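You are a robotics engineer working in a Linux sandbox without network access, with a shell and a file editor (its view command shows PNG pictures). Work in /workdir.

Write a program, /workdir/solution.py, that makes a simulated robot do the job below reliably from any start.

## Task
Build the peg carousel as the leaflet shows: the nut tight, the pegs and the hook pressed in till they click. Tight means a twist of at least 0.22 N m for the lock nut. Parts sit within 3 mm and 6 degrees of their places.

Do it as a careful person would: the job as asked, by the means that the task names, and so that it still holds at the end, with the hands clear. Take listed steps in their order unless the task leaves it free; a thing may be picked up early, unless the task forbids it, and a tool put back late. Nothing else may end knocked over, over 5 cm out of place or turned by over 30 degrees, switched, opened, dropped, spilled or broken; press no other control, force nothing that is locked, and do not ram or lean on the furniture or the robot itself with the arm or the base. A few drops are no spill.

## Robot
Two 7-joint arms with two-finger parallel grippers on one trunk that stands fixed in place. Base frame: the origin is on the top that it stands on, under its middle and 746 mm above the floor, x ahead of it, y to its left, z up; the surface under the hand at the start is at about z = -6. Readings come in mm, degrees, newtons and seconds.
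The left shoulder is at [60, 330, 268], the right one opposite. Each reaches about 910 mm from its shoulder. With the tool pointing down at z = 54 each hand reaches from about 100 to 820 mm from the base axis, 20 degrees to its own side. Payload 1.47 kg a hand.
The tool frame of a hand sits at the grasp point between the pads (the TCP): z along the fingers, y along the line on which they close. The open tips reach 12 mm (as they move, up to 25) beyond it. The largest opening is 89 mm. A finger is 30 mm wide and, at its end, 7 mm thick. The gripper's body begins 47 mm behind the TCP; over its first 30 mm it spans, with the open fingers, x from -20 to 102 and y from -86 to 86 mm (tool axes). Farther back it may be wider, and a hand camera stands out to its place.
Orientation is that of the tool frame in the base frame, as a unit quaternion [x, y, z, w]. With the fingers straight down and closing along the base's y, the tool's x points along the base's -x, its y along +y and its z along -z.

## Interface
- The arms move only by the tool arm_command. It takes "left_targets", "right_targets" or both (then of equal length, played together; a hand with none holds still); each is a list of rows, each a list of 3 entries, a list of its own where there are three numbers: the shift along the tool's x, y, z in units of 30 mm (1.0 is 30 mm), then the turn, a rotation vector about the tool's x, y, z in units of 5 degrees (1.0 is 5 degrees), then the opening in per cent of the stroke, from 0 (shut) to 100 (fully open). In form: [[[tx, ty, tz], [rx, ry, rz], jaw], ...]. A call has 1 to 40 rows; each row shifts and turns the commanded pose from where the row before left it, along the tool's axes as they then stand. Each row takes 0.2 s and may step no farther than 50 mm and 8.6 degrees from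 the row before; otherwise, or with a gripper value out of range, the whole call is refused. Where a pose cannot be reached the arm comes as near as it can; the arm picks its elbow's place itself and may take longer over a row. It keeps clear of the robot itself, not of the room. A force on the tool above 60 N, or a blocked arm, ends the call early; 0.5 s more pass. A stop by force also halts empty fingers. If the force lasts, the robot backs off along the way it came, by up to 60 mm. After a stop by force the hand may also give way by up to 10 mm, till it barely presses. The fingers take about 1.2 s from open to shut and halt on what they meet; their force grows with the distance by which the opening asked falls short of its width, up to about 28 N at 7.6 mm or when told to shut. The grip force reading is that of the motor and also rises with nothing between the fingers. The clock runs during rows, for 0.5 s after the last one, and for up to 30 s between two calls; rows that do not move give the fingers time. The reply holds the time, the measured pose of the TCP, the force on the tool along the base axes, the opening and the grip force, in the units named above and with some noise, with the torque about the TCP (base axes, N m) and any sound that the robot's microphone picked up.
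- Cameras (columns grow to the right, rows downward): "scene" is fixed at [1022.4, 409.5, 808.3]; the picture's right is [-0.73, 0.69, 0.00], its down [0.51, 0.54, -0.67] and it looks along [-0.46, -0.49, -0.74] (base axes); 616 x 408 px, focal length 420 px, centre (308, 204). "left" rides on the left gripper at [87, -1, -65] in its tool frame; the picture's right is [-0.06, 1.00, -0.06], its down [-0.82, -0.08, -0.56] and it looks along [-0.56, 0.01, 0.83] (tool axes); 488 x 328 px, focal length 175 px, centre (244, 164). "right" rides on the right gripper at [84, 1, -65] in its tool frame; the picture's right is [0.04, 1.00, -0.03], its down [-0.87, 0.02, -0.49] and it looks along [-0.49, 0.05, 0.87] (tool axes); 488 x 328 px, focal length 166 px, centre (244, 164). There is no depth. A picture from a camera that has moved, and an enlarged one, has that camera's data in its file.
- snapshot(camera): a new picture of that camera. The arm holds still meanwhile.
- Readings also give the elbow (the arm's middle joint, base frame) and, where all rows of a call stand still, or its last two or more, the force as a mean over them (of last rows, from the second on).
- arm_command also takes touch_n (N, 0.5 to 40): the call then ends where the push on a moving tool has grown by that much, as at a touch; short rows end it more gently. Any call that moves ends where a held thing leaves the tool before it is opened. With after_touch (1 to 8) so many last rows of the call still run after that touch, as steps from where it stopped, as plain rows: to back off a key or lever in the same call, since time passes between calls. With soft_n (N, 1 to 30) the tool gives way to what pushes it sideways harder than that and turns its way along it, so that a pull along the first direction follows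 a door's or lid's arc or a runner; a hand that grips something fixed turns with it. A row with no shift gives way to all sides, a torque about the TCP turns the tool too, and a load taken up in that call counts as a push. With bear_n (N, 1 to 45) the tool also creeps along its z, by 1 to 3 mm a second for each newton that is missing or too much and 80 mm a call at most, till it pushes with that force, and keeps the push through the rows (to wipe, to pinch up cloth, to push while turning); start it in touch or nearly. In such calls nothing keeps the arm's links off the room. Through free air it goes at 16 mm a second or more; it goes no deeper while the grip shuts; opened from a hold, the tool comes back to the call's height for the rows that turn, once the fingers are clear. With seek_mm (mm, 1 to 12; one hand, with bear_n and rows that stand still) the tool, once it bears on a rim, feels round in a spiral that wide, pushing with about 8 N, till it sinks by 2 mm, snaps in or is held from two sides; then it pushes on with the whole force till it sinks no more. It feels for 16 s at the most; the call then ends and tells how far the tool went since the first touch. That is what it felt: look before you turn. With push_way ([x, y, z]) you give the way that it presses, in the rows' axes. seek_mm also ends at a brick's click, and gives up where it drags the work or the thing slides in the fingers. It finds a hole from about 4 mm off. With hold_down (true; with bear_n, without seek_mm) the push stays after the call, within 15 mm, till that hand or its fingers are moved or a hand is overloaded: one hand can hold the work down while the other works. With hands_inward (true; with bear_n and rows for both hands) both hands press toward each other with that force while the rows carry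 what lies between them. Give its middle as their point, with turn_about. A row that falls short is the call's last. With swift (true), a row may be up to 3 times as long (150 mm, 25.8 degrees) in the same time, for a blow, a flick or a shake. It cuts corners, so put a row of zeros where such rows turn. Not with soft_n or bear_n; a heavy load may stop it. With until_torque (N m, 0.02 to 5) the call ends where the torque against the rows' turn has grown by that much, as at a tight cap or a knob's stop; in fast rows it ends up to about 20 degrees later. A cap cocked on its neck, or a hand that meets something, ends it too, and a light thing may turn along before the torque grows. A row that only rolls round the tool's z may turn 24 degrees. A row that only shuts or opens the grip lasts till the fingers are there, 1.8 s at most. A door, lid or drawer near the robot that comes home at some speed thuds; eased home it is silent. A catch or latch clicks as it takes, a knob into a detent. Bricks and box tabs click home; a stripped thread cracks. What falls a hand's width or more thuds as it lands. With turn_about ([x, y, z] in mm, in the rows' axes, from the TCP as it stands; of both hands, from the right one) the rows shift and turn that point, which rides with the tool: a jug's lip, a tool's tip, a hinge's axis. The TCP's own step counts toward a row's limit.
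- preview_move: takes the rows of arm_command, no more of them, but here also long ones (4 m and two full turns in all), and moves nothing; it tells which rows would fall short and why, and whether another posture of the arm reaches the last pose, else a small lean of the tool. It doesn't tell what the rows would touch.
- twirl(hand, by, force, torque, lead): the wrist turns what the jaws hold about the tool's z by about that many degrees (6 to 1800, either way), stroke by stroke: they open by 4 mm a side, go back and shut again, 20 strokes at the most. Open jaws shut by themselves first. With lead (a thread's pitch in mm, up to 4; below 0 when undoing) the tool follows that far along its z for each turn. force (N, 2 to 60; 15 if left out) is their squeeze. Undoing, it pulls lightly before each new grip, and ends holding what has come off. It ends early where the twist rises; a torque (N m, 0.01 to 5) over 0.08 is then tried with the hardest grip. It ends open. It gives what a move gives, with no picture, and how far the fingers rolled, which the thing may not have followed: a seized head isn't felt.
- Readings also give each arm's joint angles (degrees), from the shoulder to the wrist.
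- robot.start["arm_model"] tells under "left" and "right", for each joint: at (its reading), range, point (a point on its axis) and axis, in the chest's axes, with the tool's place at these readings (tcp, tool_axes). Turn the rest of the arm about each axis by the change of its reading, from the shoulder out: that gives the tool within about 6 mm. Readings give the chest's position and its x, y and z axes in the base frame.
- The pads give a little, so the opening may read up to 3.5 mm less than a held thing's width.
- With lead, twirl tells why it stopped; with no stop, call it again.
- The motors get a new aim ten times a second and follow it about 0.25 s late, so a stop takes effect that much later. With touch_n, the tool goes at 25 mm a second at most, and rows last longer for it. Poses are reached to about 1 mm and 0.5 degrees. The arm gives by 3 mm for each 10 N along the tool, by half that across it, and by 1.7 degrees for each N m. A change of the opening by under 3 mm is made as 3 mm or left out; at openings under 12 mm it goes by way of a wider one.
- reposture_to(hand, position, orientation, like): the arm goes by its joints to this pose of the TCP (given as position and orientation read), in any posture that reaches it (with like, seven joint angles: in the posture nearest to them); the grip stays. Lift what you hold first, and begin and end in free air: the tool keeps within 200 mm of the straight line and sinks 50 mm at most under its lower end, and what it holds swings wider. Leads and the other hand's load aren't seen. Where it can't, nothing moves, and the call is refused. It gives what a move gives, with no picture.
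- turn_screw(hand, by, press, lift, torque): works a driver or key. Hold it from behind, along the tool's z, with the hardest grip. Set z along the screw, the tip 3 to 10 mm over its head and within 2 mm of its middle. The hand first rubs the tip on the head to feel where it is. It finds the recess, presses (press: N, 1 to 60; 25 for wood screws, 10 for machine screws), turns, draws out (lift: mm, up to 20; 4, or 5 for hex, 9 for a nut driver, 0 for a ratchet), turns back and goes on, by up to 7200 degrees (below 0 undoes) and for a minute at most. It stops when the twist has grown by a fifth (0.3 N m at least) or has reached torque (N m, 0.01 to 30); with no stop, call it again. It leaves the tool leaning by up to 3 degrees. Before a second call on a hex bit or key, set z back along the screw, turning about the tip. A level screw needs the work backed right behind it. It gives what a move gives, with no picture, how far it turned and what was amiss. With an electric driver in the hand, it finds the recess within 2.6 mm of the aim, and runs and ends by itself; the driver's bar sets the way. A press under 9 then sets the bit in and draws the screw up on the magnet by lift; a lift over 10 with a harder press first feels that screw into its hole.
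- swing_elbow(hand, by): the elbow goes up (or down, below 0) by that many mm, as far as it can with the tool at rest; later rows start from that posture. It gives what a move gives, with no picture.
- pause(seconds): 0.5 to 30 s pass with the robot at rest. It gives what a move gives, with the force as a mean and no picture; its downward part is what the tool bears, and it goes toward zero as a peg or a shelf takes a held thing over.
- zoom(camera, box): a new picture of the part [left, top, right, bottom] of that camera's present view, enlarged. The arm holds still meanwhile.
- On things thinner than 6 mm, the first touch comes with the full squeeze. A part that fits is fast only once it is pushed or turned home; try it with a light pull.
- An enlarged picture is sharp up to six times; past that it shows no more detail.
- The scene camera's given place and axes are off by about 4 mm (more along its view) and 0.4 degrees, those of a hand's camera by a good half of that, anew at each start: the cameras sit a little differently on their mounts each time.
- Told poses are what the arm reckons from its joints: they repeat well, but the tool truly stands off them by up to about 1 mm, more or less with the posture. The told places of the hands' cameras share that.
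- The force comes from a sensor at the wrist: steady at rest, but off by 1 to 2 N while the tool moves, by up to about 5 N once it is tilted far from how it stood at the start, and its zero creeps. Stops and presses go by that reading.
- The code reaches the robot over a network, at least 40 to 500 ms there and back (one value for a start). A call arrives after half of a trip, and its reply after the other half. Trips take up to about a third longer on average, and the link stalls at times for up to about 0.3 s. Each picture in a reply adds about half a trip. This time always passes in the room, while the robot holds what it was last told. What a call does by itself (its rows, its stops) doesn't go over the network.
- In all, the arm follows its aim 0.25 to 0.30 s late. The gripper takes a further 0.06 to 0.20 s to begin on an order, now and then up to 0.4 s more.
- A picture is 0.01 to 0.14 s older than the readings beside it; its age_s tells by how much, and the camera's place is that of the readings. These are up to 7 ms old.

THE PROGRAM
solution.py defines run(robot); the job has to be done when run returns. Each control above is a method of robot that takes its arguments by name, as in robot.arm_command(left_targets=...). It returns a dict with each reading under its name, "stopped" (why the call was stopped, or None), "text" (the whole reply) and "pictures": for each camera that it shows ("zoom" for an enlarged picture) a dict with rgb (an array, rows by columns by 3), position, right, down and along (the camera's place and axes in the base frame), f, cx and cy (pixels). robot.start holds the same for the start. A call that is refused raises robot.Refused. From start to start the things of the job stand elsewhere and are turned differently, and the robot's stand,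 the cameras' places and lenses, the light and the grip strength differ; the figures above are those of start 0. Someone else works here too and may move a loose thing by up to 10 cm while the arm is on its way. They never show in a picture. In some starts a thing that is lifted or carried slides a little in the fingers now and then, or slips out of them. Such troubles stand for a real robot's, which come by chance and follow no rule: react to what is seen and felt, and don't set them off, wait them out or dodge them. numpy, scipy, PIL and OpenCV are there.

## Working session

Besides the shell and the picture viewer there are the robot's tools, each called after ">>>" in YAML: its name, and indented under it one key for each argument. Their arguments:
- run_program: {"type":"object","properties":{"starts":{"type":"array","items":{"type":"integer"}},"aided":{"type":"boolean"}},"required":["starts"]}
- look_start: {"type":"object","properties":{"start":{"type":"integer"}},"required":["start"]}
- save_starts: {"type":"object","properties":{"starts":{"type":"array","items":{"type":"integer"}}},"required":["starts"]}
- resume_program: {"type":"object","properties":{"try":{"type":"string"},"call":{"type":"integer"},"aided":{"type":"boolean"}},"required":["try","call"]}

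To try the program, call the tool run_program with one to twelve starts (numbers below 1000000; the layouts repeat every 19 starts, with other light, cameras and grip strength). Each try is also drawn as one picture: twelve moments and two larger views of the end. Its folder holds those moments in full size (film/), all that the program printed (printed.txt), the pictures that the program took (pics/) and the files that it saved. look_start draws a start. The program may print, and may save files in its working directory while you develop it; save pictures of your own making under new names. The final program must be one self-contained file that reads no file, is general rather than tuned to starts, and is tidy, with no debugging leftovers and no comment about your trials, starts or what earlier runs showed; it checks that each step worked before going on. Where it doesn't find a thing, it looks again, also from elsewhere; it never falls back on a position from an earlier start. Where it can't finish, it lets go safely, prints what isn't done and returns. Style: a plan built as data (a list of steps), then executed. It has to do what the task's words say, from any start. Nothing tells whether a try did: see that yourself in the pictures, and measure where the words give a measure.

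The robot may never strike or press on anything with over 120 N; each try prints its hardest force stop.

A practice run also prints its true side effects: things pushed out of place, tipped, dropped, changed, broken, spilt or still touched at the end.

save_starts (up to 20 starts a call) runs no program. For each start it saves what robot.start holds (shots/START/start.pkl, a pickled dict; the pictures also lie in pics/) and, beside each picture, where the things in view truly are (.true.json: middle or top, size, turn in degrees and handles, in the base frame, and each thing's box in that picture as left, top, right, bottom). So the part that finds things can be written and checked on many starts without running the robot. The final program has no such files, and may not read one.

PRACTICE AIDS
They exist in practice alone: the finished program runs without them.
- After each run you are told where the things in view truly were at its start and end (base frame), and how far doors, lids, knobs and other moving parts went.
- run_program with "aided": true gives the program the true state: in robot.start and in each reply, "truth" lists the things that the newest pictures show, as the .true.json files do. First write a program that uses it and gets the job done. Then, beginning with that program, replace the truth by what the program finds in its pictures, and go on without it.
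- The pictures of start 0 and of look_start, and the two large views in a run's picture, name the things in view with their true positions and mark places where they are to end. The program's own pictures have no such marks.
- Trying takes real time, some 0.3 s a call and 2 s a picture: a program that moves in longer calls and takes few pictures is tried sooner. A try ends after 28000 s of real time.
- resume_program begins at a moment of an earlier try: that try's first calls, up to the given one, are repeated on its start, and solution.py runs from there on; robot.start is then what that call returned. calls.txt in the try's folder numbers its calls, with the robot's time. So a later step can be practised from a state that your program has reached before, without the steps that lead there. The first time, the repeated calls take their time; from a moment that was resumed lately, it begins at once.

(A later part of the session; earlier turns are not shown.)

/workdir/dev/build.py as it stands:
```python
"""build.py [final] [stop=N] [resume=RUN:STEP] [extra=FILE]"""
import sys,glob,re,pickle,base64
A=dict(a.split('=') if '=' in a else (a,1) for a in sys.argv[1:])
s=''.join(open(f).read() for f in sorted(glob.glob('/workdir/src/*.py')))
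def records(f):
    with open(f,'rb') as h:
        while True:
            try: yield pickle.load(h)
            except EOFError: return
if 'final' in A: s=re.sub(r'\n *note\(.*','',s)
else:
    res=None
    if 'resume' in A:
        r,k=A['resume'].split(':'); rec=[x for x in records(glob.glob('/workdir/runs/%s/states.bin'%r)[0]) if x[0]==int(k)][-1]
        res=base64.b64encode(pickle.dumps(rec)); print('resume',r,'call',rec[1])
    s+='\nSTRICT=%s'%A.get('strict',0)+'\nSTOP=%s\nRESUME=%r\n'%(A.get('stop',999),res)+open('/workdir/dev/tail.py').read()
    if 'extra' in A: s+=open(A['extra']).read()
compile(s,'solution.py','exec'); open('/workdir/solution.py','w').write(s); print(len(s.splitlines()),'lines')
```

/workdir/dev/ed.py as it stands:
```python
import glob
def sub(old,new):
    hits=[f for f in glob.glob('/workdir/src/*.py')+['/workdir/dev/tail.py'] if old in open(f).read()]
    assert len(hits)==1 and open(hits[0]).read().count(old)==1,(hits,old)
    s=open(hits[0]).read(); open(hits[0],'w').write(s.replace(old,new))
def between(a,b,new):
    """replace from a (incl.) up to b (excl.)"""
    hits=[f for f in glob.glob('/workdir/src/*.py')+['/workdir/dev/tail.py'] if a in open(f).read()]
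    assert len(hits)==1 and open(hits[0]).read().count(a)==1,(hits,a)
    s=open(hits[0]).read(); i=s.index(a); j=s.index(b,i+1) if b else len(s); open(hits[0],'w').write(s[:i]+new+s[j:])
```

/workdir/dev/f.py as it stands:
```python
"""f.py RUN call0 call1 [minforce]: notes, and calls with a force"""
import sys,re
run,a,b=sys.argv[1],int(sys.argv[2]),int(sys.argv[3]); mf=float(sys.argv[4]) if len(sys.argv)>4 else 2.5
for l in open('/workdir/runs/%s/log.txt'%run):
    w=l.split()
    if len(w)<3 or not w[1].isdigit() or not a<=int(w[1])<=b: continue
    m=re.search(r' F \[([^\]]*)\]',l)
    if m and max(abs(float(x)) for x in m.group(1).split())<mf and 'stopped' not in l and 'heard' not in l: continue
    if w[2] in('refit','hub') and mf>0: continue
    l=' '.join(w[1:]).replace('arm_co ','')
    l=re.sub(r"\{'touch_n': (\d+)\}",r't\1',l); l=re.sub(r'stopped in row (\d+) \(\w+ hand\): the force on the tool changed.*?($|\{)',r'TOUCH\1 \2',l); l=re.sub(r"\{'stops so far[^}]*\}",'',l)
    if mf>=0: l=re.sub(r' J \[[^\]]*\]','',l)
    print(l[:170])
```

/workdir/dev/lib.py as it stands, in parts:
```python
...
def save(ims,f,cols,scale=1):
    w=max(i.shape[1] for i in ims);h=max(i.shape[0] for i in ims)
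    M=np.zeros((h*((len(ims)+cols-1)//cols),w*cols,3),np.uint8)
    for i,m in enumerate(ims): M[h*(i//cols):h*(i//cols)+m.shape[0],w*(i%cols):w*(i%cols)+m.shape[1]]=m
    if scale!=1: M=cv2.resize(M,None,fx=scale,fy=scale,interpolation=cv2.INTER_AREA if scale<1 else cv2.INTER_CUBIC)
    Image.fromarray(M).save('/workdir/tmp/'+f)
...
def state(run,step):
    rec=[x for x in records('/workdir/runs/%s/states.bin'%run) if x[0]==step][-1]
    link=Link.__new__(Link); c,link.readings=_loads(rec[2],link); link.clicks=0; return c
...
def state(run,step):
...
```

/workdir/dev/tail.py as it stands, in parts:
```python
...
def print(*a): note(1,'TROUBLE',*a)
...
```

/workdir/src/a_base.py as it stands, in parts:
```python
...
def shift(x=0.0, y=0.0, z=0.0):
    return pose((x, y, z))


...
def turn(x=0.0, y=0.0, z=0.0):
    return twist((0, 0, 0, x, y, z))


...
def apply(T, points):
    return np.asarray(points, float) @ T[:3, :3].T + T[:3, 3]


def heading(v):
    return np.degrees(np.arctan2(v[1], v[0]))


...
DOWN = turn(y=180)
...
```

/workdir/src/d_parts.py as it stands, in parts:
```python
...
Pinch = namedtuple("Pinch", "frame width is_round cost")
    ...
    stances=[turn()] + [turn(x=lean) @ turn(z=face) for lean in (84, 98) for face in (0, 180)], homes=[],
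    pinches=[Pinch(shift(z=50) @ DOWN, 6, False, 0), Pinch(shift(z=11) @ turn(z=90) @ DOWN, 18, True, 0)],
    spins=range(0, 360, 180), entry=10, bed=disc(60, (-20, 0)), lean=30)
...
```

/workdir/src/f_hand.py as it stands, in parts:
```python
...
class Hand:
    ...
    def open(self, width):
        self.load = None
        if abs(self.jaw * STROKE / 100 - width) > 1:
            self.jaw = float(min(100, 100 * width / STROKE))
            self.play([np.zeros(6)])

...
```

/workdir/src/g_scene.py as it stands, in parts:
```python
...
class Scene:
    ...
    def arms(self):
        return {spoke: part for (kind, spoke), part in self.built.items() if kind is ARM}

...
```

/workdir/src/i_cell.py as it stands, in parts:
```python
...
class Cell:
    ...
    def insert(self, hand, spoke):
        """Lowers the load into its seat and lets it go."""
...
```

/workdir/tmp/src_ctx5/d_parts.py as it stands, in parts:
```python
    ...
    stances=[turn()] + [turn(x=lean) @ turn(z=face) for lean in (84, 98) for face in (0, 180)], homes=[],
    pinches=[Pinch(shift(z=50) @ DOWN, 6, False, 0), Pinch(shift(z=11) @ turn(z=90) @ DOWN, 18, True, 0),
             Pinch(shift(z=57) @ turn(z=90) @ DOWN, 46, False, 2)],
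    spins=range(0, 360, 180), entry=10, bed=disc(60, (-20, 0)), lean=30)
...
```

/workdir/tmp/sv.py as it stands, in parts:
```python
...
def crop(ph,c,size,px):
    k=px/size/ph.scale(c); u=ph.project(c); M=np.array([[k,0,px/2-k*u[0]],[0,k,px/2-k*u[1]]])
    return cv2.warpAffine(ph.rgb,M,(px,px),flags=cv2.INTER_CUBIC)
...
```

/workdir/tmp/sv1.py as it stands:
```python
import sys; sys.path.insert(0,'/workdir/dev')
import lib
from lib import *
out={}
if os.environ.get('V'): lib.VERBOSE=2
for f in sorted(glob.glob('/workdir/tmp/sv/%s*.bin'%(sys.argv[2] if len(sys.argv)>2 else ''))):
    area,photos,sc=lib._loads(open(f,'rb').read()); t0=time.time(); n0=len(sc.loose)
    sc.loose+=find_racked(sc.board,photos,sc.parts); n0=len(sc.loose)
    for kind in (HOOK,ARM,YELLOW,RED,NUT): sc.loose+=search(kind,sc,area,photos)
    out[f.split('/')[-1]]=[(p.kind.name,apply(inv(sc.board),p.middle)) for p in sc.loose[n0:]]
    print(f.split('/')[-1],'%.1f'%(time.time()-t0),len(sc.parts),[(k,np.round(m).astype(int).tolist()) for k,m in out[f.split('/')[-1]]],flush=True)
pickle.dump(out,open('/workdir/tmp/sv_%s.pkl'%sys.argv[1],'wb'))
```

```bash
cd /workdir; export OMP_NUM_THREADS=1 OPENBLAS_NUM_THREADS=1
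python - <<'E'
import sys; sys.path.insert(0,'/workdir/dev')
from ed import *
sub(''', Pinch(shift(z=11) @ turn(z=90) @ DOWN, 18, True, 0)],''',''', Pinch(shift(z=11) @ turn(z=90) @ DOWN, 18, True, 0),
             Pinch(shift(z=57) @ turn(z=90) @ DOWN, 46, False, 2)],''')
E
python - <<'E'
a=dict((l.split()[0],l.strip()) for l in open('/workdir/tmp/sv_old.txt'))
for l in open('/workdir/tmp/sv_new.txt'):
    k=l.split()[0]
    if k>'020_start41' and k in a and a[k].split()[2]!=l.split()[2]: print('OLD',a[k][:250]); print('NEW',l.strip()[:250])
print(k)
E
python dev/build.py stop=3
```

```text
OLD 020_start48_000.bin 6.1 18 [('yellow peg', [291, -70, -51]), ('red peg', [220, -101, -51]), ('red peg', [161, 105, -50]), ('lock nut', [109, -97, -52])]
NEW 020_start48_000.bin 7.9 19 [('hook', [287, -113, -17]), ('yellow peg', [291, -70, -51]), ('red peg', [220, -101, -51]), ('red peg', [161, 105, -50]), ('lock nut', [109, -97, -52])]
OLD 020_start50_000.bin 6.2 17 [('yellow peg', [217, -112, -52]), ('yellow peg', [303, -75, -51]), ('yellow peg', [262, -71, -51]), ('red peg', [162, 165, -63]), ('red peg', [287, 146, -57]), ('lock nut', [5, -127, -53])]
NEW 020_start50_000.bin 8.4 18 [('hook', [270, -109, -18]), ('yellow peg', [303, -75, -51]), ('yellow peg', [217, -113, -52]), ('yellow peg', [262, -71, -51]), ('red peg', [162, 165, -63]), ('red peg', [287, 146, -57]), ('lock nut', [5, -127, -53])]
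020_start53_002.bin
2152 lines
```

>>> run_program:
  starts: [46,2013,1072]
  aided: true

```text
start 46: the program ran to its end; ended at 116 s after 71 calls; force stops 0; side effects: none; picture: runs/024_start46/film.png
truly, at the start (base frame, mm): carousel arm middle [608.0, -309.0, 26.0], turned -103.0 degrees; carousel arm middle [566.0, -280.0, 26.0], turned 85.0 degrees; carousel arm middle [525.0, -276.0, 26.0], turned 85.0 degrees; carousel arm middle [483.0, -272.0, 26.0], turned 85.0 degrees; carousel arm middle [468.0, -163.0, 16.0], turned -9.0 degrees; carousel arm middle [407.0, -249.0, 26.0], turned 67.0 degrees; hanging peg middle [417.0, 216.0, 19.0], turned -88.0 degrees; hanging peg middle [643.0, 170.0, 19.0], turned 134.0 degrees; hanging peg middle [578.0, 167.0, 51.0], turned 156.0 degrees; hanging peg middle [491.0, 223.0, 51.0], turned 111.0 degrees; hanging peg middle [587.0, 263.0, 51.0], turned 8.0 degrees; hanging peg middle [582.0, 215.0, 51.0], turned 147.0 degrees; hanging peg middle [449.0, 275.0, 51.0], turned 17.0 degrees; hanging peg middle [532.0, 171.0, 51.0], turned -116.0 degrees; hanging peg middle [441.0, 180.0, 51.0], turned 149.0 degrees; hanging peg middle [633.0, 212.0, 19.0], turned 11.0 degrees
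truly, at the end (base frame, mm): carousel arm middle [608.0, -309.0, 26.0], turned -103.0 degrees; carousel arm middle [566.0, -280.0, 26.0], turned 85.0 degrees; carousel arm middle [525.0, -276.0, 26.0], turned 85.0 degrees; carousel arm middle [483.0, -272.0, 26.0], turned 85.0 degrees; carousel arm middle [468.0, -163.0, 16.0], turned -9.0 degrees; carousel arm middle [407.0, -249.0, 26.0], turned 67.0 degrees; hanging peg middle [417.0, 216.0, 19.0], turned -88.0 degrees; hanging peg middle [643.0, 170.0, 19.0], turned 134.0 degrees; hanging peg middle [578.0, 167.0, 51.0], turned 156.0 degrees; hanging peg middle [491.0, 223.0, 51.0], turned 111.0 degrees; hanging peg middle [587.0, 263.0, 51.0], turned 8.0 degrees; hanging peg middle [582.0, 215.0, 51.0], turned 147.0 degrees; hanging peg middle [449.0, 275.0, 51.0], turned 17.0 degrees; hanging peg middle [532.0, 171.0, 51.0], turned -116.0 degrees; hanging peg middle [633.0, 212.0, 19.0], turned 11.0 degrees; hanging peg middle [537.0, 219.0, 51.0], turned 6.0 degrees
end 99 s 71 calls

start 2013: the program ran to its end; ended at 113 s after 71 calls; force stops 0; side effects: none; picture: runs/024_start2013/film.png
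truly, at the start (base frame, mm): carousel arm middle [649.0, -289.0, 26.0], turned 91.0 degrees; carousel arm middle [676.0, -139.0, 10.0], turned -165.0 degrees; carousel arm middle [578.0, -239.0, 26.0], turned -114.0 degrees; carousel arm middle [470.0, -195.0, 16.0], turned 170.0 degrees; carousel arm middle [481.0, -293.0, 26.0], turned 91.0 degrees; carousel arm middle [439.0, -293.0, 26.0], turned 91.0 degrees; hanging peg middle [429.0, 201.0, 50.0], turned 24.0 degrees; hanging peg middle [474.0, 250.0, 50.0], turned -62.0 degrees; hanging peg middle [520.0, 251.0, 50.0], turned -170.0 degrees; hanging peg middle [522.0, 155.0, 50.0], turned 1.0 degrees; hanging peg middle [566.0, 252.0, 50.0], turned -145.0 degrees; hanging peg middle [603.0, 218.0, 19.0], turned 123.0 degrees; hanging peg middle [476.0, 154.0, 50.0], turned 25.0 degrees; hanging peg middle [600.0, 252.0, 19.0], turned -108.0 degrees; hanging peg middle [366.0, 125.0, 7.0], turned -5.0 degrees; hanging peg middle [428.0, 249.0, 50.0], turned 22.0 degrees
truly, at the end (base frame, mm): carousel arm middle [649.0, -289.0, 26.0], turned 91.0 degrees; carousel arm middle [676.0, -139.0, 10.0], turned -165.0 degrees; carousel arm middle [578.0, -239.0, 26.0], turned -114.0 degrees; carousel arm middle [470.0, -195.0, 16.0], turned 170.0 degrees; carousel arm middle [481.0, -293.0, 26.0], turned 91.0 degrees; carousel arm middle [439.0, -293.0, 26.0], turned 91.0 degrees; hanging peg middle [429.0, 201.0, 50.0], turned 24.0 degrees; hanging peg middle [474.0, 250.0, 50.0], turned -62.0 degrees; hanging peg middle [520.0, 251.0, 50.0], turned -170.0 degrees; hanging peg middle [522.0, 155.0, 50.0], turned 1.0 degrees; hanging peg middle [566.0, 252.0, 50.0], turned -145.0 degrees; hanging peg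 middle [603.0, 218.0, 19.0], turned 123.0 degrees; hanging peg middle [476.0, 154.0, 50.0], turned 25.0 degrees; hanging peg middle [600.0, 252.0, 19.0], turned -108.0 degrees; hanging peg middle [366.0, 125.0, 7.0], turned -5.0 degrees; hanging peg middle [428.0, 249.0, 50.0], turned 22.0 degrees
end 100 s 71 calls

start 1072: the program ran to its end; ended at 111 s after 68 calls; force stops 0; side effects: none; picture: runs/024_start1072/film.png
truly, at the start (base frame, mm): carousel arm middle [608.0, -309.0, 26.0], turned -103.0 degrees; carousel arm middle [567.0, -280.0, 26.0], turned 85.0 degrees; carousel arm middle [525.0, -276.0, 26.0], turned 85.0 degrees; carousel arm middle [483.0, -272.0, 26.0], turned 85.0 degrees; carousel arm middle [468.0, -163.0, 16.0], turned -9.0 degrees; carousel arm middle [407.0, -249.0, 26.0], turned 67.0 degrees; hanging peg middle [417.0, 216.0, 19.0], turned -88.0 degrees; hanging peg middle [643.0, 171.0, 19.0], turned 134.0 degrees; hanging peg middle [578.0, 167.0, 51.0], turned 156.0 degrees; hanging peg middle [491.0, 223.0, 51.0], turned 111.0 degrees; hanging peg middle [587.0, 263.0, 51.0], turned 8.0 degrees; hanging peg middle [582.0, 215.0, 51.0], turned 147.0 degrees; hanging peg middle [449.0, 275.0, 51.0], turned 17.0 degrees; hanging peg middle [532.0, 171.0, 51.0], turned -116.0 degrees; hanging peg middle [441.0, 180.0, 51.0], turned 149.0 degrees; hanging peg middle [633.0, 213.0, 19.0], turned 11.0 degrees
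truly, at the end (base frame, mm): carousel arm middle [608.0, -309.0, 26.0], turned -103.0 degrees; carousel arm middle [567.0, -280.0, 26.0], turned 85.0 degrees; carousel arm middle [525.0, -276.0, 26.0], turned 85.0 degrees; carousel arm middle [483.0, -272.0, 26.0], turned 85.0 degrees; carousel arm middle [468.0, -163.0, 16.0], turned -9.0 degrees; carousel arm middle [407.0, -249.0, 26.0], turned 67.0 degrees; hanging peg middle [417.0, 216.0, 19.0], turned -88.0 degrees; hanging peg middle [643.0, 171.0, 19.0], turned 134.0 degrees; hanging peg middle [578.0, 167.0, 51.0], turned 156.0 degrees; hanging peg middle [491.0, 223.0, 51.0], turned 111.0 degrees; hanging peg middle [587.0, 263.0, 51.0], turned 8.0 degrees; hanging peg middle [582.0, 215.0, 51.0], turned 147.0 degrees; hanging peg middle [449.0, 275.0, 51.0], turned 17.0 degrees; hanging peg middle [532.0, 171.0, 51.0], turned -116.0 degrees; hanging peg middle [441.0, 180.0, 51.0], turned 149.0 degrees; hanging peg middle [633.0, 213.0, 19.0], turned 11.0 degrees
end 99 s 68 calls
```

```bash
cd /workdir; for s in 46 2013 1072; do python dev/f.py 024_start$s 0 11 -1 | cut -c1-170; grep -E "TROUBLE|leant|found" runs/024_start$s/log.txt | cut -c1-200; done; python - <<'E'
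import sys; sys.path.insert(0,'/workdir/dev')
from PIL import Image
import glob
for s in (40,):
    print(glob.glob('/workdir/runs/020_start%d/film/*'%s)); print(Image.open('/workdir/runs/020_start%d/film.png'%s).size)
E
```

```text
0 ==== STEP 0 find the hub t 0.00
1 hub spotted 0.53 [340.0 288.0 66.0]
2 hub spotted 0.92 [530.0 -26.0 66.0]
3 l 1 [418.2 701.2 344.7] F [0.10 0.20 0.20] Tz 0.00 w 0.00 J [-54, 7, 9, 88, -1, 83, 134]
4 l 4 t6 [418.8 704.2 466.5] F [0.40 0.40 -0.30] Tz -0.01 w 0.00 J [-51, 7, 8, 70, -7, 93, 136]
5 l 4 t6 [416.2 684.7 596.0] F [0.70 0.60 -1.70] Tz 0.02 w 0.00 J [-44, 3, 10, 60, -22, 94, 139]
6 l 6 t6 [379.1 478.0 586.3] F [0.50 0.60 -0.70] Tz 0.01 w 0.00 J [-38, -15, 18, 74, -13, 109, 115]
7 repost l 0 [588.4 266.9 329.9] F [-0.80 -1.10 1.50] Tz 0.08 w 0.00 J [-10, 18, 1, 82, 34, 94, 67]
8 repost r 0 [596.5 -321.1 329.5] F [0.00 -0.60 -0.60] Tz -0.01 w 88.90 J [-15, 22, 0, 75, 33, 98, 63]
8 ==== STEP 1 measure the hub t 31.40
9 repost l 0 [534.7 45.6 195.8] F [-0.70 -0.40 1.80] Tz 0.08 w 0.00 J [16, 13, 2, 111, 42, 54, 77]
10 sighting 0.94
11 repost l 0 [515.9 -56.7 166.9] F [0.30 0.00 0.30] Tz 0.00 w 0.00 J [40, 27, 0, 90, 0, 62, 113]
  99   71   found [6, 1, 6, 6, 1]
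  99   71   TROUBLE The carousel is built.
0 ==== STEP 0 find the hub t 0.00
1 hub spotted 0.87 [542.0 -52.0 66.0]
2 l 1 [355.7 599.9 395.5] F [-0.10 0.00 0.00] Tz 0.00 w 0.00 J [-43, -13, 0, 103, 0, 89, 137]
3 l 2 t6 [356.2 648.5 395.1] F [0.40 0.20 -0.40] Tz 0.00 w 0.00 J [-44, -7, -2, 97, 0, 89, 133]
4 l 2 t6 [355.3 647.4 466.5] F [0.00 0.20 0.00] Tz 0.00 w 0.00 J [-43, -9, 0, 89, -6, 92, 136]
5 l 4 t6 [355.9 627.2 595.4] F [0.20 0.00 -0.10] Tz 0.01 w 0.00 J [-40, -11, 8, 75, -23, 97, 140]
6 l 6 t6 [356.4 419.1 586.9] F [-0.20 0.00 0.00] Tz -0.01 w 0.00 J [-28, -16, 19, 73, -15, 118, 122]
7 repost l 0 [606.6 243.4 330.7] F [0.10 0.00 -0.20] Tz 0.00 w 0.00 J [-7, 21, 2, 77, 35, 93, 70]
8 repost r 0 [609.6 -350.9 327.6] F [0.00 0.40 -0.30] Tz 0.00 w 88.80 J [-18, 28, 1, 68, 33, 102, 63]
8 ==== STEP 1 measure the hub t 31.60
9 repost l 0 [555.1 22.0 197.7] F [0.00 0.00 -0.10] Tz 0.02 w 0.00 J [18, 18, 3, 104, 41, 55, 79]
10 sighting 0.94
11 repost l 0 [534.7 -81.4 169.7] F [0.40 0.10 -0.10] Tz 0.00 w 0.00 J [42, 34, -2, 79, 1, 66, 111]
 100   71   found [6, 1, 6, 6, 1]
 100   71   TROUBLE The carousel is built.
0 ==== STEP 0 find the hub t 0.00
1 hub spotted 0.85 [532.0 -48.0 66.0]
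2 l 1 [264.1 541.1 321.5] F [0.00 -0.10 0.10] Tz 0.00 w 0.00 J [-46, -36, 0, 133, 0, 82, 134]
3 l 2 t6 [255.1 487.9 321.4] F [0.00 -0.50 0.10] Tz 0.00 w 0.00 J [-44, -45, 3, 138, 2, 86, 137]
4 repost l 0 [596.6 247.9 332.0] F [0.50 0.10 0.80] Tz -0.05 w 0.00 J [-8, 19, 2, 80, 35, 93, 69]
5 repost r 0 [590.2 -348.6 323.8] F [0.10 -0.20 0.00] Tz 0.01 w 88.70 J [-18, 23, 1, 75, 32, 100, 61]
5 ==== STEP 1 measure the hub t 14.10
6 repost l 0 [544.4 27.0 197.5] F [0.50 -0.40 0.90] Tz -0.06 w 0.00 J [18, 16, 2, 107, 41, 56, 78]
7 sighting 0.93
8 repost l 0 [522.7 -77.9 171.2] F [0.10 0.20 0.00] Tz 0.00 w 0.00 J [42, 31, -1, 83, 0, 65, 112]
9 sighting 1.00
10 repost l 0 [454.4 13.3 182.5] F [0.60 0.90 0.90] Tz -0.11 w 0.00 J [35, -4, 3, 146, 0, 2, 0]
11 sighting 1.00
  99   68   found [6, 1, 6, 6, 1]
  99   68   TROUBLE The carousel is built.
['/workdir/runs/020_start40/film/03_215s.png', '/workdir/runs/020_start40/film/01_54s.png', '/workdir/runs/020_start40/film/08_1198s.png', '/workdir/runs/020_start40/film/09_1475s.png', '/workdir/runs/020_start40/film/02_128s.png', '/workdir/runs/020_start40/film/00_0s.png', '/workdir/runs/020_start40/film/06_784s.png', '/workdir/runs/020_start40/film/10_1915s.png', '/workdir/runs/020_start40/film/05_511s.png', '/workdir/runs/020_start40/film/07_972s.png', '/workdir/runs/020_start40/film/04_332s.png', '/workdir/runs/020_start40/film/11_2293s.png']
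(1280, 1000)
```

View /workdir/runs/020_start40/film.png

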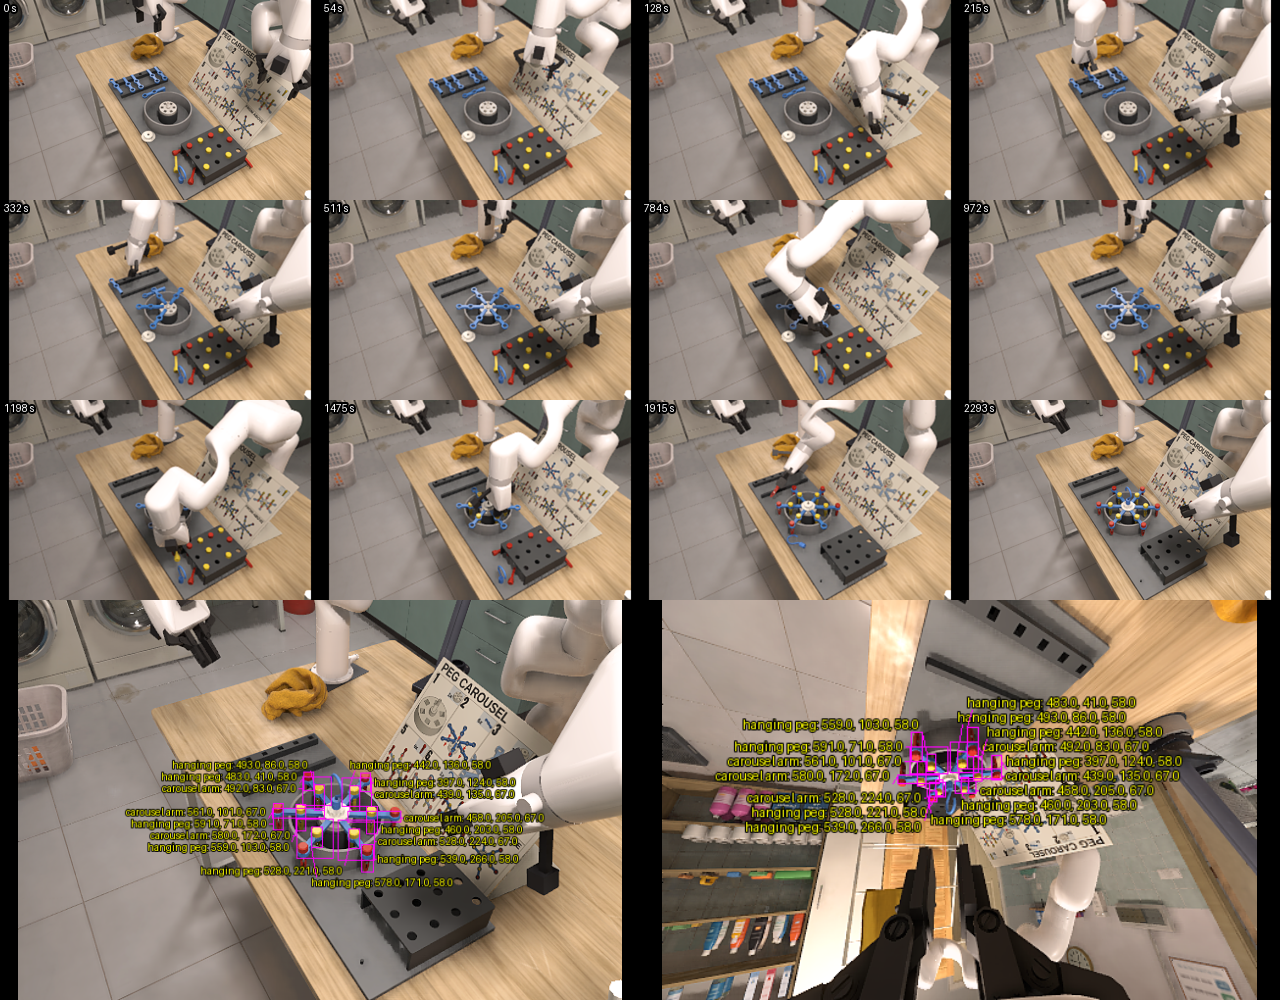

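```bash
cd /workdir; export OMP_NUM_THREADS=1 OPENBLAS_NUM_THREADS=1; cat dev/tail.py | cut -c1-220; cat > tmp/tr.py <<'E'
import sys; sys.path.insert(0,'/workdir/dev')
from lib import *
for run in sorted(glob.glob('/workdir/runs/%s*'%sys.argv[1])):
    run=run.split('/')[-1]
    for step in (11,12,24,38):
        try: c=state(run,step)
        except IndexError: continue
        sc=c.scene
        rel=[inv(sc.hub@turn(z=60*s))@sc.arms[s].T for s in range(6)]
        print(run,step,'hub %.1f'%heading((inv(sc.board)@sc.hub)[:,0]),np.round([heading(T[:,0]) for T in rel],1),'tenon',np.round([T[1,3] for T in rel],1),'peg',np.round([apply(T,(93,0,0))[1] for T in rel],1))
E
python tmp/tr.py 020; cat shots/0/pics/000_scene.true.json | head -c 900
```

```text
# ---- development harness
import pickle, io, time, base64, zlib, traceback, builtins
_G=globals(); _S=dict(calls=0,t0=time.time(),cell=None,keeps=[],truth={},n=0)
_log=open('log.txt','w')
def _fmt(x):
    if isinstance(x,(float,np.floating)): return '%.2f'%x
    if isinstance(x,np.ndarray): return '['+' '.join('%.2f'%v if abs(v)<10 else '%.1f'%v for v in x.ravel())+']'
    return str(x)
class _P(pickle.Pickler):
    def persistent_id(s,o):
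        if isinstance(o,Kind): return ('kind',KINDS.index(o))
        if isinstance(o,type) and _G.get(o.__name__) is o and o.__name__ not in ('Rotation','partial','product','islice'): return ('class',o.__name__)
        if isinstance(o,Link): return ('link',0)
        if isinstance(o,np.ndarray) and o.dtype==np.uint8 and o.ndim==3:
            if not s.pictures: return ('zeros',o.shape)
            return ('jpg',cv2.imencode('.jpg',o,[cv2.IMWRITE_JPEG_QUALITY,97,cv2.IMWRITE_JPEG_SAMPLING_FACTOR,cv2.IMWRITE_JPEG_SAMPLING_FACTOR_444])[1].tobytes())
        if isinstance(o,dict) and o and set(o)<={'blue','red','white','yellow','pale'}: return ('empty',0)
class _U(pickle.Unpickler):
    def persistent_load(s,p):
        k,v=p
        return KINDS[v] if k=='kind' else _G[v] if k=='class' else s.link if k=='link' else np.zeros(v,np.uint8) if k=='zeros' else {} if k=='empty' else cv2.imdecode(np.frombuffer(v,np.uint8),1)
def _dumps(o,pictures=True):
    b=io.BytesIO(); p=_P(b); p.pictures=pictures; p.dump(o); return zlib.compress(b.getvalue(),1)
def _loads(b,link=None):
    u=_U(io.BytesIO(zlib.decompress(b))); u.link=link; return u.load()
def note(level,*a,keep=None,truth=None):
    if keep is not None:
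        with open('keeps.bin','ab') as f: pickle.dump((a[0],_dumps(keep)),f)
        a+=('#%d'%_S['n'],); _S['n']+=1
    if truth is not None and _S['truth'] and truth.kind in (ARM,YELLOW,RED):
        c=apply(truth.T,(50,0,-3.5) if truth.kind is ARM else (0,0,-21))
        a+=('truth',min((np.array(t['centre'])-c for t in _S['truth']),key=norm))
    text=' '.join(map(_fmt,a))
    _log.write('%4d %4d %s%s\n'%(time.time()-_S['t0'],_S['calls'],'  '*level,text)); _log.flush()
    if level==0: builtins.print(text[:150])
def print(*a): note(1,'TROUBLE',*a)
_call=Link.call
def _logged(self,name,**k):
    _S['calls']+=1
    r=_call(self,name,**k)
    if r.get('truth') and name=='zoom': _S['truth']=r['truth']
    if name!='zoom':
        h=k.get('hand') or ('left' if 'left_targets' in k else 'right')
        note(3,name[:6],h[0],len(k.get(h+'_targets',[])),{a:b for a,b in k.items() if a in('touch_n','bear_n','seek_mm','until_torque')} or '',np.array(r[h+'_position']),'F',np.array(r[h+'_contact_force']),'Tz',r[h+'_tor
    return r
Link.call=_logged
_attempt=attempt
def attempt(cell,step):
    i=PLAN.index(step)
    if i<_S.get('first',0): return True
    with open('states.bin','ab') as f: pickle.dump((i,_S['calls'],_dumps((cell,{k:v for k,v in cell.link.readings.items() if k!='pictures'}),False)),f)
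    if i>=STOP: return True
    note(1,'==== STEP',i,step.name,'t',cell.link.readings['time'])
    try: ok=_attempt(cell,step)
    except Exception: ok=False; note(1,traceback.format_exc()); builtins.print(i,traceback.format_exc()[-150:])
    if not ok: note(0,'FAILED',i)
    return ok or (i>11 and not STRICT)
_run=run; _Cell=Cell
def run(robot):
    if RESUME:
        _S['first'],_S['calls'],b=pickle.loads(base64.b64decode(RESUME))
        cell=_loads(b,Link(robot))[0]
        Cell.__init__=lambda self,robot: self.__dict__.update(cell.__dict__)
    try: _run(robot)
    except Exception: note(1,traceback.format_exc()); builtins.print(traceback.format_exc()[-700:])
    builtins.print('end',int(time.time()-_S['t0']),'s',_S['calls'],'calls')
020_start40 11 hub 0.9 [ 0.  -0.7 -0.1 -0.2 -1.  -0.8] tenon [ 0.1  0.1  0.  -0.1 -0.1  0. ] peg [ 0.1 -1.1 -0.1 -0.5 -1.7 -1.2]
020_start40 12 hub 0.0 [-1.8 -2.1 -2.   0.5 -2.2 -2.5] tenon [-0.1  0.2  0.  -0.1 -0.1  0.1] peg [-3.  -3.2 -3.1  0.7 -3.7 -3.9]
020_start40 24 hub -3.3 [2.4 1.6 0.8 3.8 1.8 1.4] tenon [ 0.1 -0.1  0.2 -0.1 -0.  -0.1] peg [4.  2.4 1.5 6.1 2.8 2.2]
020_start40 38 hub -3.2 [2.3 1.5 0.9 3.7 0.6 0.8] tenon [-0.1 -0.1  0.   0.   0.   0.1] peg [3.7 2.3 1.5 6.  1.  1.4]
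020_start41 11 hub 3.5 [0.6 0.4 0.3 0.5 1.3 1.2] tenon [-0.   0.2  0.1  0.1 -0.3 -0.1] peg [1.  0.9 0.7 1.  1.7 1.9]
020_start41 12 hub 2.9 [-0.6 -0.  -0.  -1.6 -2.7  2.2] tenon [-0.1  0.2  0.2  0.  -0.3  0. ] peg [-1.1  0.2  0.1 -2.5 -4.6  3.5]
020_start41 24 hub 2.3 [ 2.1  2.5  2.4  2.7 -1.1  4.2] tenon [ 0.2 -0.2  0.1 -0.  -0.   0. ] peg [ 3.5  3.8  4.   4.4 -1.8  6.7]
020_start41 38 hub 5.8 [ 1.3  0.4  2.4  3.5 -0.8  2.1] tenon [-0.   0.1 -0.1  0.1 -0.  -0.1] peg [ 2.1  0.8  3.8  5.8 -1.4  3.3]
020_start42 11 hub 0.2 [ 0.7  0.2 -0.5 -1.3 -2.   0.3] tenon [-0.2 -0.1 -0.  -0.   0.1  0.2] peg [ 0.9  0.3 -0.9 -2.1 -3.1  0.6]
020_start42 12 hub -0.8 [-2.6 -2.2 -1.8 -0.  -3.1 -2.8] tenon [-0.2  0.   0.  -0.2  0.2  0.1] peg [-4.5 -3.5 -2.8 -0.2 -4.8 -4.5]
020_start42 24 hub -5.5 [0.1 1.8 2.  3.4 0.6 0.3] tenon [ 0.1  0.   0.2 -0.2  0.1 -0.2] peg [0.3 3.  3.4 5.4 1.  0.2]
020_start42 38 hub -4.8 [-0.1  1.7  1.5  3.7  0.8 -0.6] tenon [-0.1 -0.  -0.1 -0.   0.4 -0.2] peg [-0.3  2.8  2.3  6.   1.7 -1.2]
020_start43 11 hub 2.4 [ 0.7  0.9  0.7  0.4  0.4 -0. ] tenon [ 0.   0.   0.  -0.2 -0.2  0.2] peg [1.1 1.6 1.1 0.4 0.4 0.2]
020_start43 12 hub 1.5 [-3.1 -1.8 -1.6  0.8 -2.7 -3.4] tenon [ 0.   0.1  0.  -0.3 -0.1  0.2] peg [-5.  -2.8 -2.6  1.1 -4.5 -5.4]
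020_start43 24 hub -1.5 [ 0.5  1.4  1.2  3.9  0.3 -0.4] tenon [ 0.3 -0.   0.2 -0.3  0.  -0.2] peg [ 1.1  2.3  2.2  6.   0.5 -0.9]
020_start43 38 hub -0.9 [-0.3  0.7  0.4  3.5  0.9 -0.9] tenon [ 0.3 -0.   0.  -0.3  0.1 -0.2] peg [-0.2  1.1  0.7  5.4  1.6 -1.7]
020_start44 11 hub 0.4 [-0.4 -1.3 -1.4 -0.6 -1.6 -1.8] tenon [ 0.   0.3 -0.1 -0.1 -0.1 -0.1] peg [-0.7 -1.8 -2.4 -1.1 -2.7 -3. ]
020_start44 12 hub -0.4 [-1.6 -2.2 -1.2  0.3 -1.2 -1.3] tenon [-0.2  0.3 -0.  -0.1 -0.1  0.1] peg [-2.7 -3.3 -2.   0.3 -2.  -2. ]
020_start44 24 hub -2.7 [1.9 2.  3.  3.7 2.9 2.9] tenon [-0.   0.   0.  -0.1  0.1  0. ] peg [3.  3.2 4.8 6.  4.7 4.6]
020_start44 38 hub -0.0 [0.5 1.5 4.  3.9 3.6 2.2] tenon [ 0.   0.   0.1 -0.1 -0.1  0. ] peg [0.8 2.4 6.5 6.3 5.9 3.7]
{"time_s": 0.0, "things": [{"name": "carousel arm", "centre": [629.0, -293.0, 20.0], "size": [111.0, 25.0, 23.0], "yaw": 86.0, "tilt": 0, "foot_top_z": [9.0, 32.0], "box": [219, 169, 247, 196]}, {"name": "carousel arm", "centre": [657.0, -101.0, 11.0], "size": [111.0, 25.0, 23.0], "yaw": 84.0, "tilt": 8, "foot_top_z": [-9.0, 30.0], "box": [257, 214, 288, 251]}, {"name": "carousel arm", "centre": [572.0, -192.0, 19.0], "size": [111.0, 25.0, 23.0], "yaw": -118.0, "tilt": 2, "foot_top_z": [6.0, 32.0], "box": [266, 176, 282, 212]}, {"name": "carousel arm", "centre": [503.0, -284.0, 20.0], "size": [111.0, 25.0, 23.0], "yaw": 86.0, "tilt": 0, "foot_top_z": [9.0, 32.0], "box": [258, 150, 286, 174]}, {"name": "carousel arm", "centre": [374.0, -357.0, 0.0], "size": [111.0, 25.0, 23.0], "yaw": 136.0, "tilt": 17, "foot_top_z": [-22.0, 21.0], "box": [270, 131, 308, 139]}, {"name": "carousel arm", "cTraceback (most recent call last):
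  File "/workdir/tmp/tr.py", line 9, in <module>
    rel=[inv(sc.hub@turn(z=60*s))@sc.arms[s].T for s in range(6)]
                                  ~~~~~~~^^^
KeyError: 0
```

```bash
cd /workdir; export OMP_NUM_THREADS=1 OPENBLAS_NUM_THREADS=1; python tmp/tr.py 020_start5; python tmp/tr.py 020_start47; cat dev/build.py; python - <<'E'
from PIL import Image
im=Image.open('/workdir/runs/020_start53/film.png'); 
a=im.crop((0,600,640,1000)); b=im.crop((640,600,1280,1000))
im.crop((0,600,1280,1000)).save('/workdir/tmp/a.png')
E
```

```text
020_start50 11 hub 3.2 [-0.4 -1.5 -1.1 -0.3 -0.8 -0.4] tenon [-0.1  0.3 -0.1 -0.1 -0.1 -0. ] peg [-0.8 -2.  -1.9 -0.6 -1.4 -0.6]
020_start50 12 hub 2.4 [-1.2 -2.2 -1.5  0.5 -1.3 -1.6] tenon [-0.1  0.3 -0.1 -0.1 -0.1  0.1] peg [-2.  -3.3 -2.6  0.7 -2.1 -2.5]
020_start50 24 hub -0.3 [2.5 1.3 1.3 3.2 1.8 1.9] tenon [ 0.2 -0.2 -0.1  0.1  0.1 -0. ] peg [4.3 1.9 2.  5.2 3.1 3.1]
020_start50 38 hub 2.9 [2.2 1.4 1.8 3.8 2.3 1.3] tenon [ 0.2  0.  -0.  -0.1  0.  -0.2] peg [3.8 2.3 2.9 6.1 3.7 1.9]
020_start51 11 hub -1.8 [-0.1  0.7  1.5  0.8 -0.6 -1. ] tenon [ 0.  -0.1 -0.1 -0.   0.1 -0. ] peg [-0.2  1.1  2.4  1.3 -0.9 -1.7]
020_start51 12 hub -2.4 [-0.7 -0.2  0.7  1.1  0.4 -0.1] tenon [-0.   0.  -0.1 -0.1  0.2 -0. ] peg [-1.2 -0.4  1.   1.7  0.8 -0.2]
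020_start51 24 hub -4.1 [1.6 2.1 3.6 3.1 3.1 3.1] tenon [-0.1  0.1 -0.1 -0.2  0.   0.2] peg [2.5 3.6 5.8 4.9 5.  5.3]
020_start51 38 hub -2.1 [0.2 2.7 3.4 4.1 3.8 2.9] tenon [-0.2 -0.   0.2 -0.  -0.   0. ] peg [0.2 4.4 5.7 6.6 6.1 4.7]
020_start53 11 hub -0.9 [ 2.2 -0.4 -1.  -1.9 -1.9 -0.5] tenon [ 0.  -0.3 -0.   0.   0.   0.2] peg [ 3.6 -0.8 -1.7 -3.1 -3.1 -0.7]
020_start53 12 hub -2.0 [-3.6 -3.4 -3.4 -0.5 -3.7 -3.4] tenon [-0.1 -0.  -0.  -0.1  0.1  0.1] peg [-6.  -5.6 -5.5 -0.9 -5.8 -5.4]
020_start53 24 hub -4.2 [0.6 0.4 0.2 3.4 0.2 0.5] tenon [-0.   0.2  0.  -0.  -0.2 -0. ] peg [1.  0.9 0.4 5.5 0.1 0.7]
020_start53 38 hub -3.3 [0.3 0.5 1.  3.9 1.  0.3] tenon [ 0.  -0.  -0.   0.1  0.1 -0.2] peg [0.5 0.8 1.6 6.4 1.7 0.3]
020_start55 11 hub -2.4 [-0.1  0.7  1.8  1.6  0.4 -0.1] tenon [ 0.1  0.1  0.1 -0.2  0.1 -0.1] peg [-0.   1.3  2.9  2.3  0.7 -0.3]
020_start55 12 hub -2.8 [-0.3  0.7  0.9  1.9  0.2  0. ] tenon [ 0.1  0.2  0.1 -0.2  0.1 -0.1] peg [-0.5  1.3  1.4  2.9  0.5 -0.1]
020_start55 24 hub -3.4 [2.3 3.6 3.2 3.4 2.3 2.4] tenon [ 0.1 -0.2  0.   0.1 -0.1 -0.1] peg [3.9 5.6 5.2 5.7 3.8 3.8]
020_start55 38 hub -2.8 [0.3 3.3 2.7 3.2 2.6 1.2] tenon [-0.1 -0.3  0.1  0.1  0.2 -0.1] peg [0.3 5.  4.6 5.3 4.4 1.9]
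020_start47 11 hub 1.2 [ 0.2  1.   0.9 -0.6 -0.5 -0.3] tenon [-0.1 -0.3  0.2 -0.1 -0.   0.2] peg [ 0.3  1.3  1.7 -1.  -0.9 -0.2]
020_start47 12 hub 0.3 [-3.3 -2.7 -1.9  0.7 -2.6 -3.5] tenon [-0.1 -0.1  0.1 -0.1  0.   0.2] peg [-5.5 -4.5 -3.   1.1 -4.1 -5.5]
020_start47 24 hub -3.0 [0.4 0.4 1.5 4.1 1.  0.2] tenon [ 0.   0.1 -0.1  0.  -0.1 -0. ] peg [0.8 0.8 2.3 6.8 1.5 0.3]
020_start47 38 hub -2.5 [-0.4 -0.5  0.4  3.2  0.4 -1.5] tenon [ 0.2 -0.2 -0.3 -0.1  0.2  0.1] peg [-0.4 -0.9  0.3  5.1  0.9 -2.4]
"""build.py [final] [stop=N] [resume=RUN:STEP] [extra=FILE]"""
import sys,glob,re,pickle,base64
A=dict(a.split('=') if '=' in a else (a,1) for a in sys.argv[1:])
s=''.join(open(f).read() for f in sorted(glob.glob('/workdir/src/*.py')))
def records(f):
    with open(f,'rb') as h:
        while True:
            try: yield pickle.load(h)
            except EOFError: return
if 'final' in A: s=re.sub(r'\n *note\(.*','',s)
else:
    res=None
    if 'resume' in A:
        r,k=A['resume'].split(':'); rec=[x for x in records(glob.glob('/workdir/runs/%s/states.bin'%r)[0]) if x[0]==int(k)][-1]
        res=base64.b64encode(pickle.dumps(rec)); print('resume',r,'call',rec[1])
    s+='\nSTRICT=%s'%A.get('strict',0)+'\nSTOP=%s\nRESUME=%r\n'%(A.get('stop',999),res)+open('/workdir/dev/tail.py').read()
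    if 'extra' in A: s+=open(A['extra']).read()
compile(s,'solution.py','exec'); open('/workdir/solution.py','w').write(s); print(len(s.splitlines()),'lines')
```

```bash
cd /workdir; python - <<'E'
from PIL import Image
import numpy as np
out=Image.new('RGB',(1600,1200))
for j,s in enumerate((41,53)):
    im=Image.open('/workdir/runs/020_start%d/film.png'%s).convert('RGB'); a=np.array(im).astype(int)
    for i,(x0,x1) in enumerate(((0,640),(640,1280))):
        m=(a[600:,x0:x1,0]>200)&(a[600:,x0:x1,1]<60)&(a[600:,x0:x1,2]>180); y,x=np.nonzero(m)
        if len(x)==0: continue
        cx,cy=x0+(x.min()+x.max())//2,600+(y.min()+y.max())//2
        out.paste(im.crop((cx-80,cy-60,cx+80,cy+60)).resize((800,600),Image.LANCZOS),(800*i,600*j))
out.save('/workdir/tmp/a.png')
E
```

```text
(no output)
```

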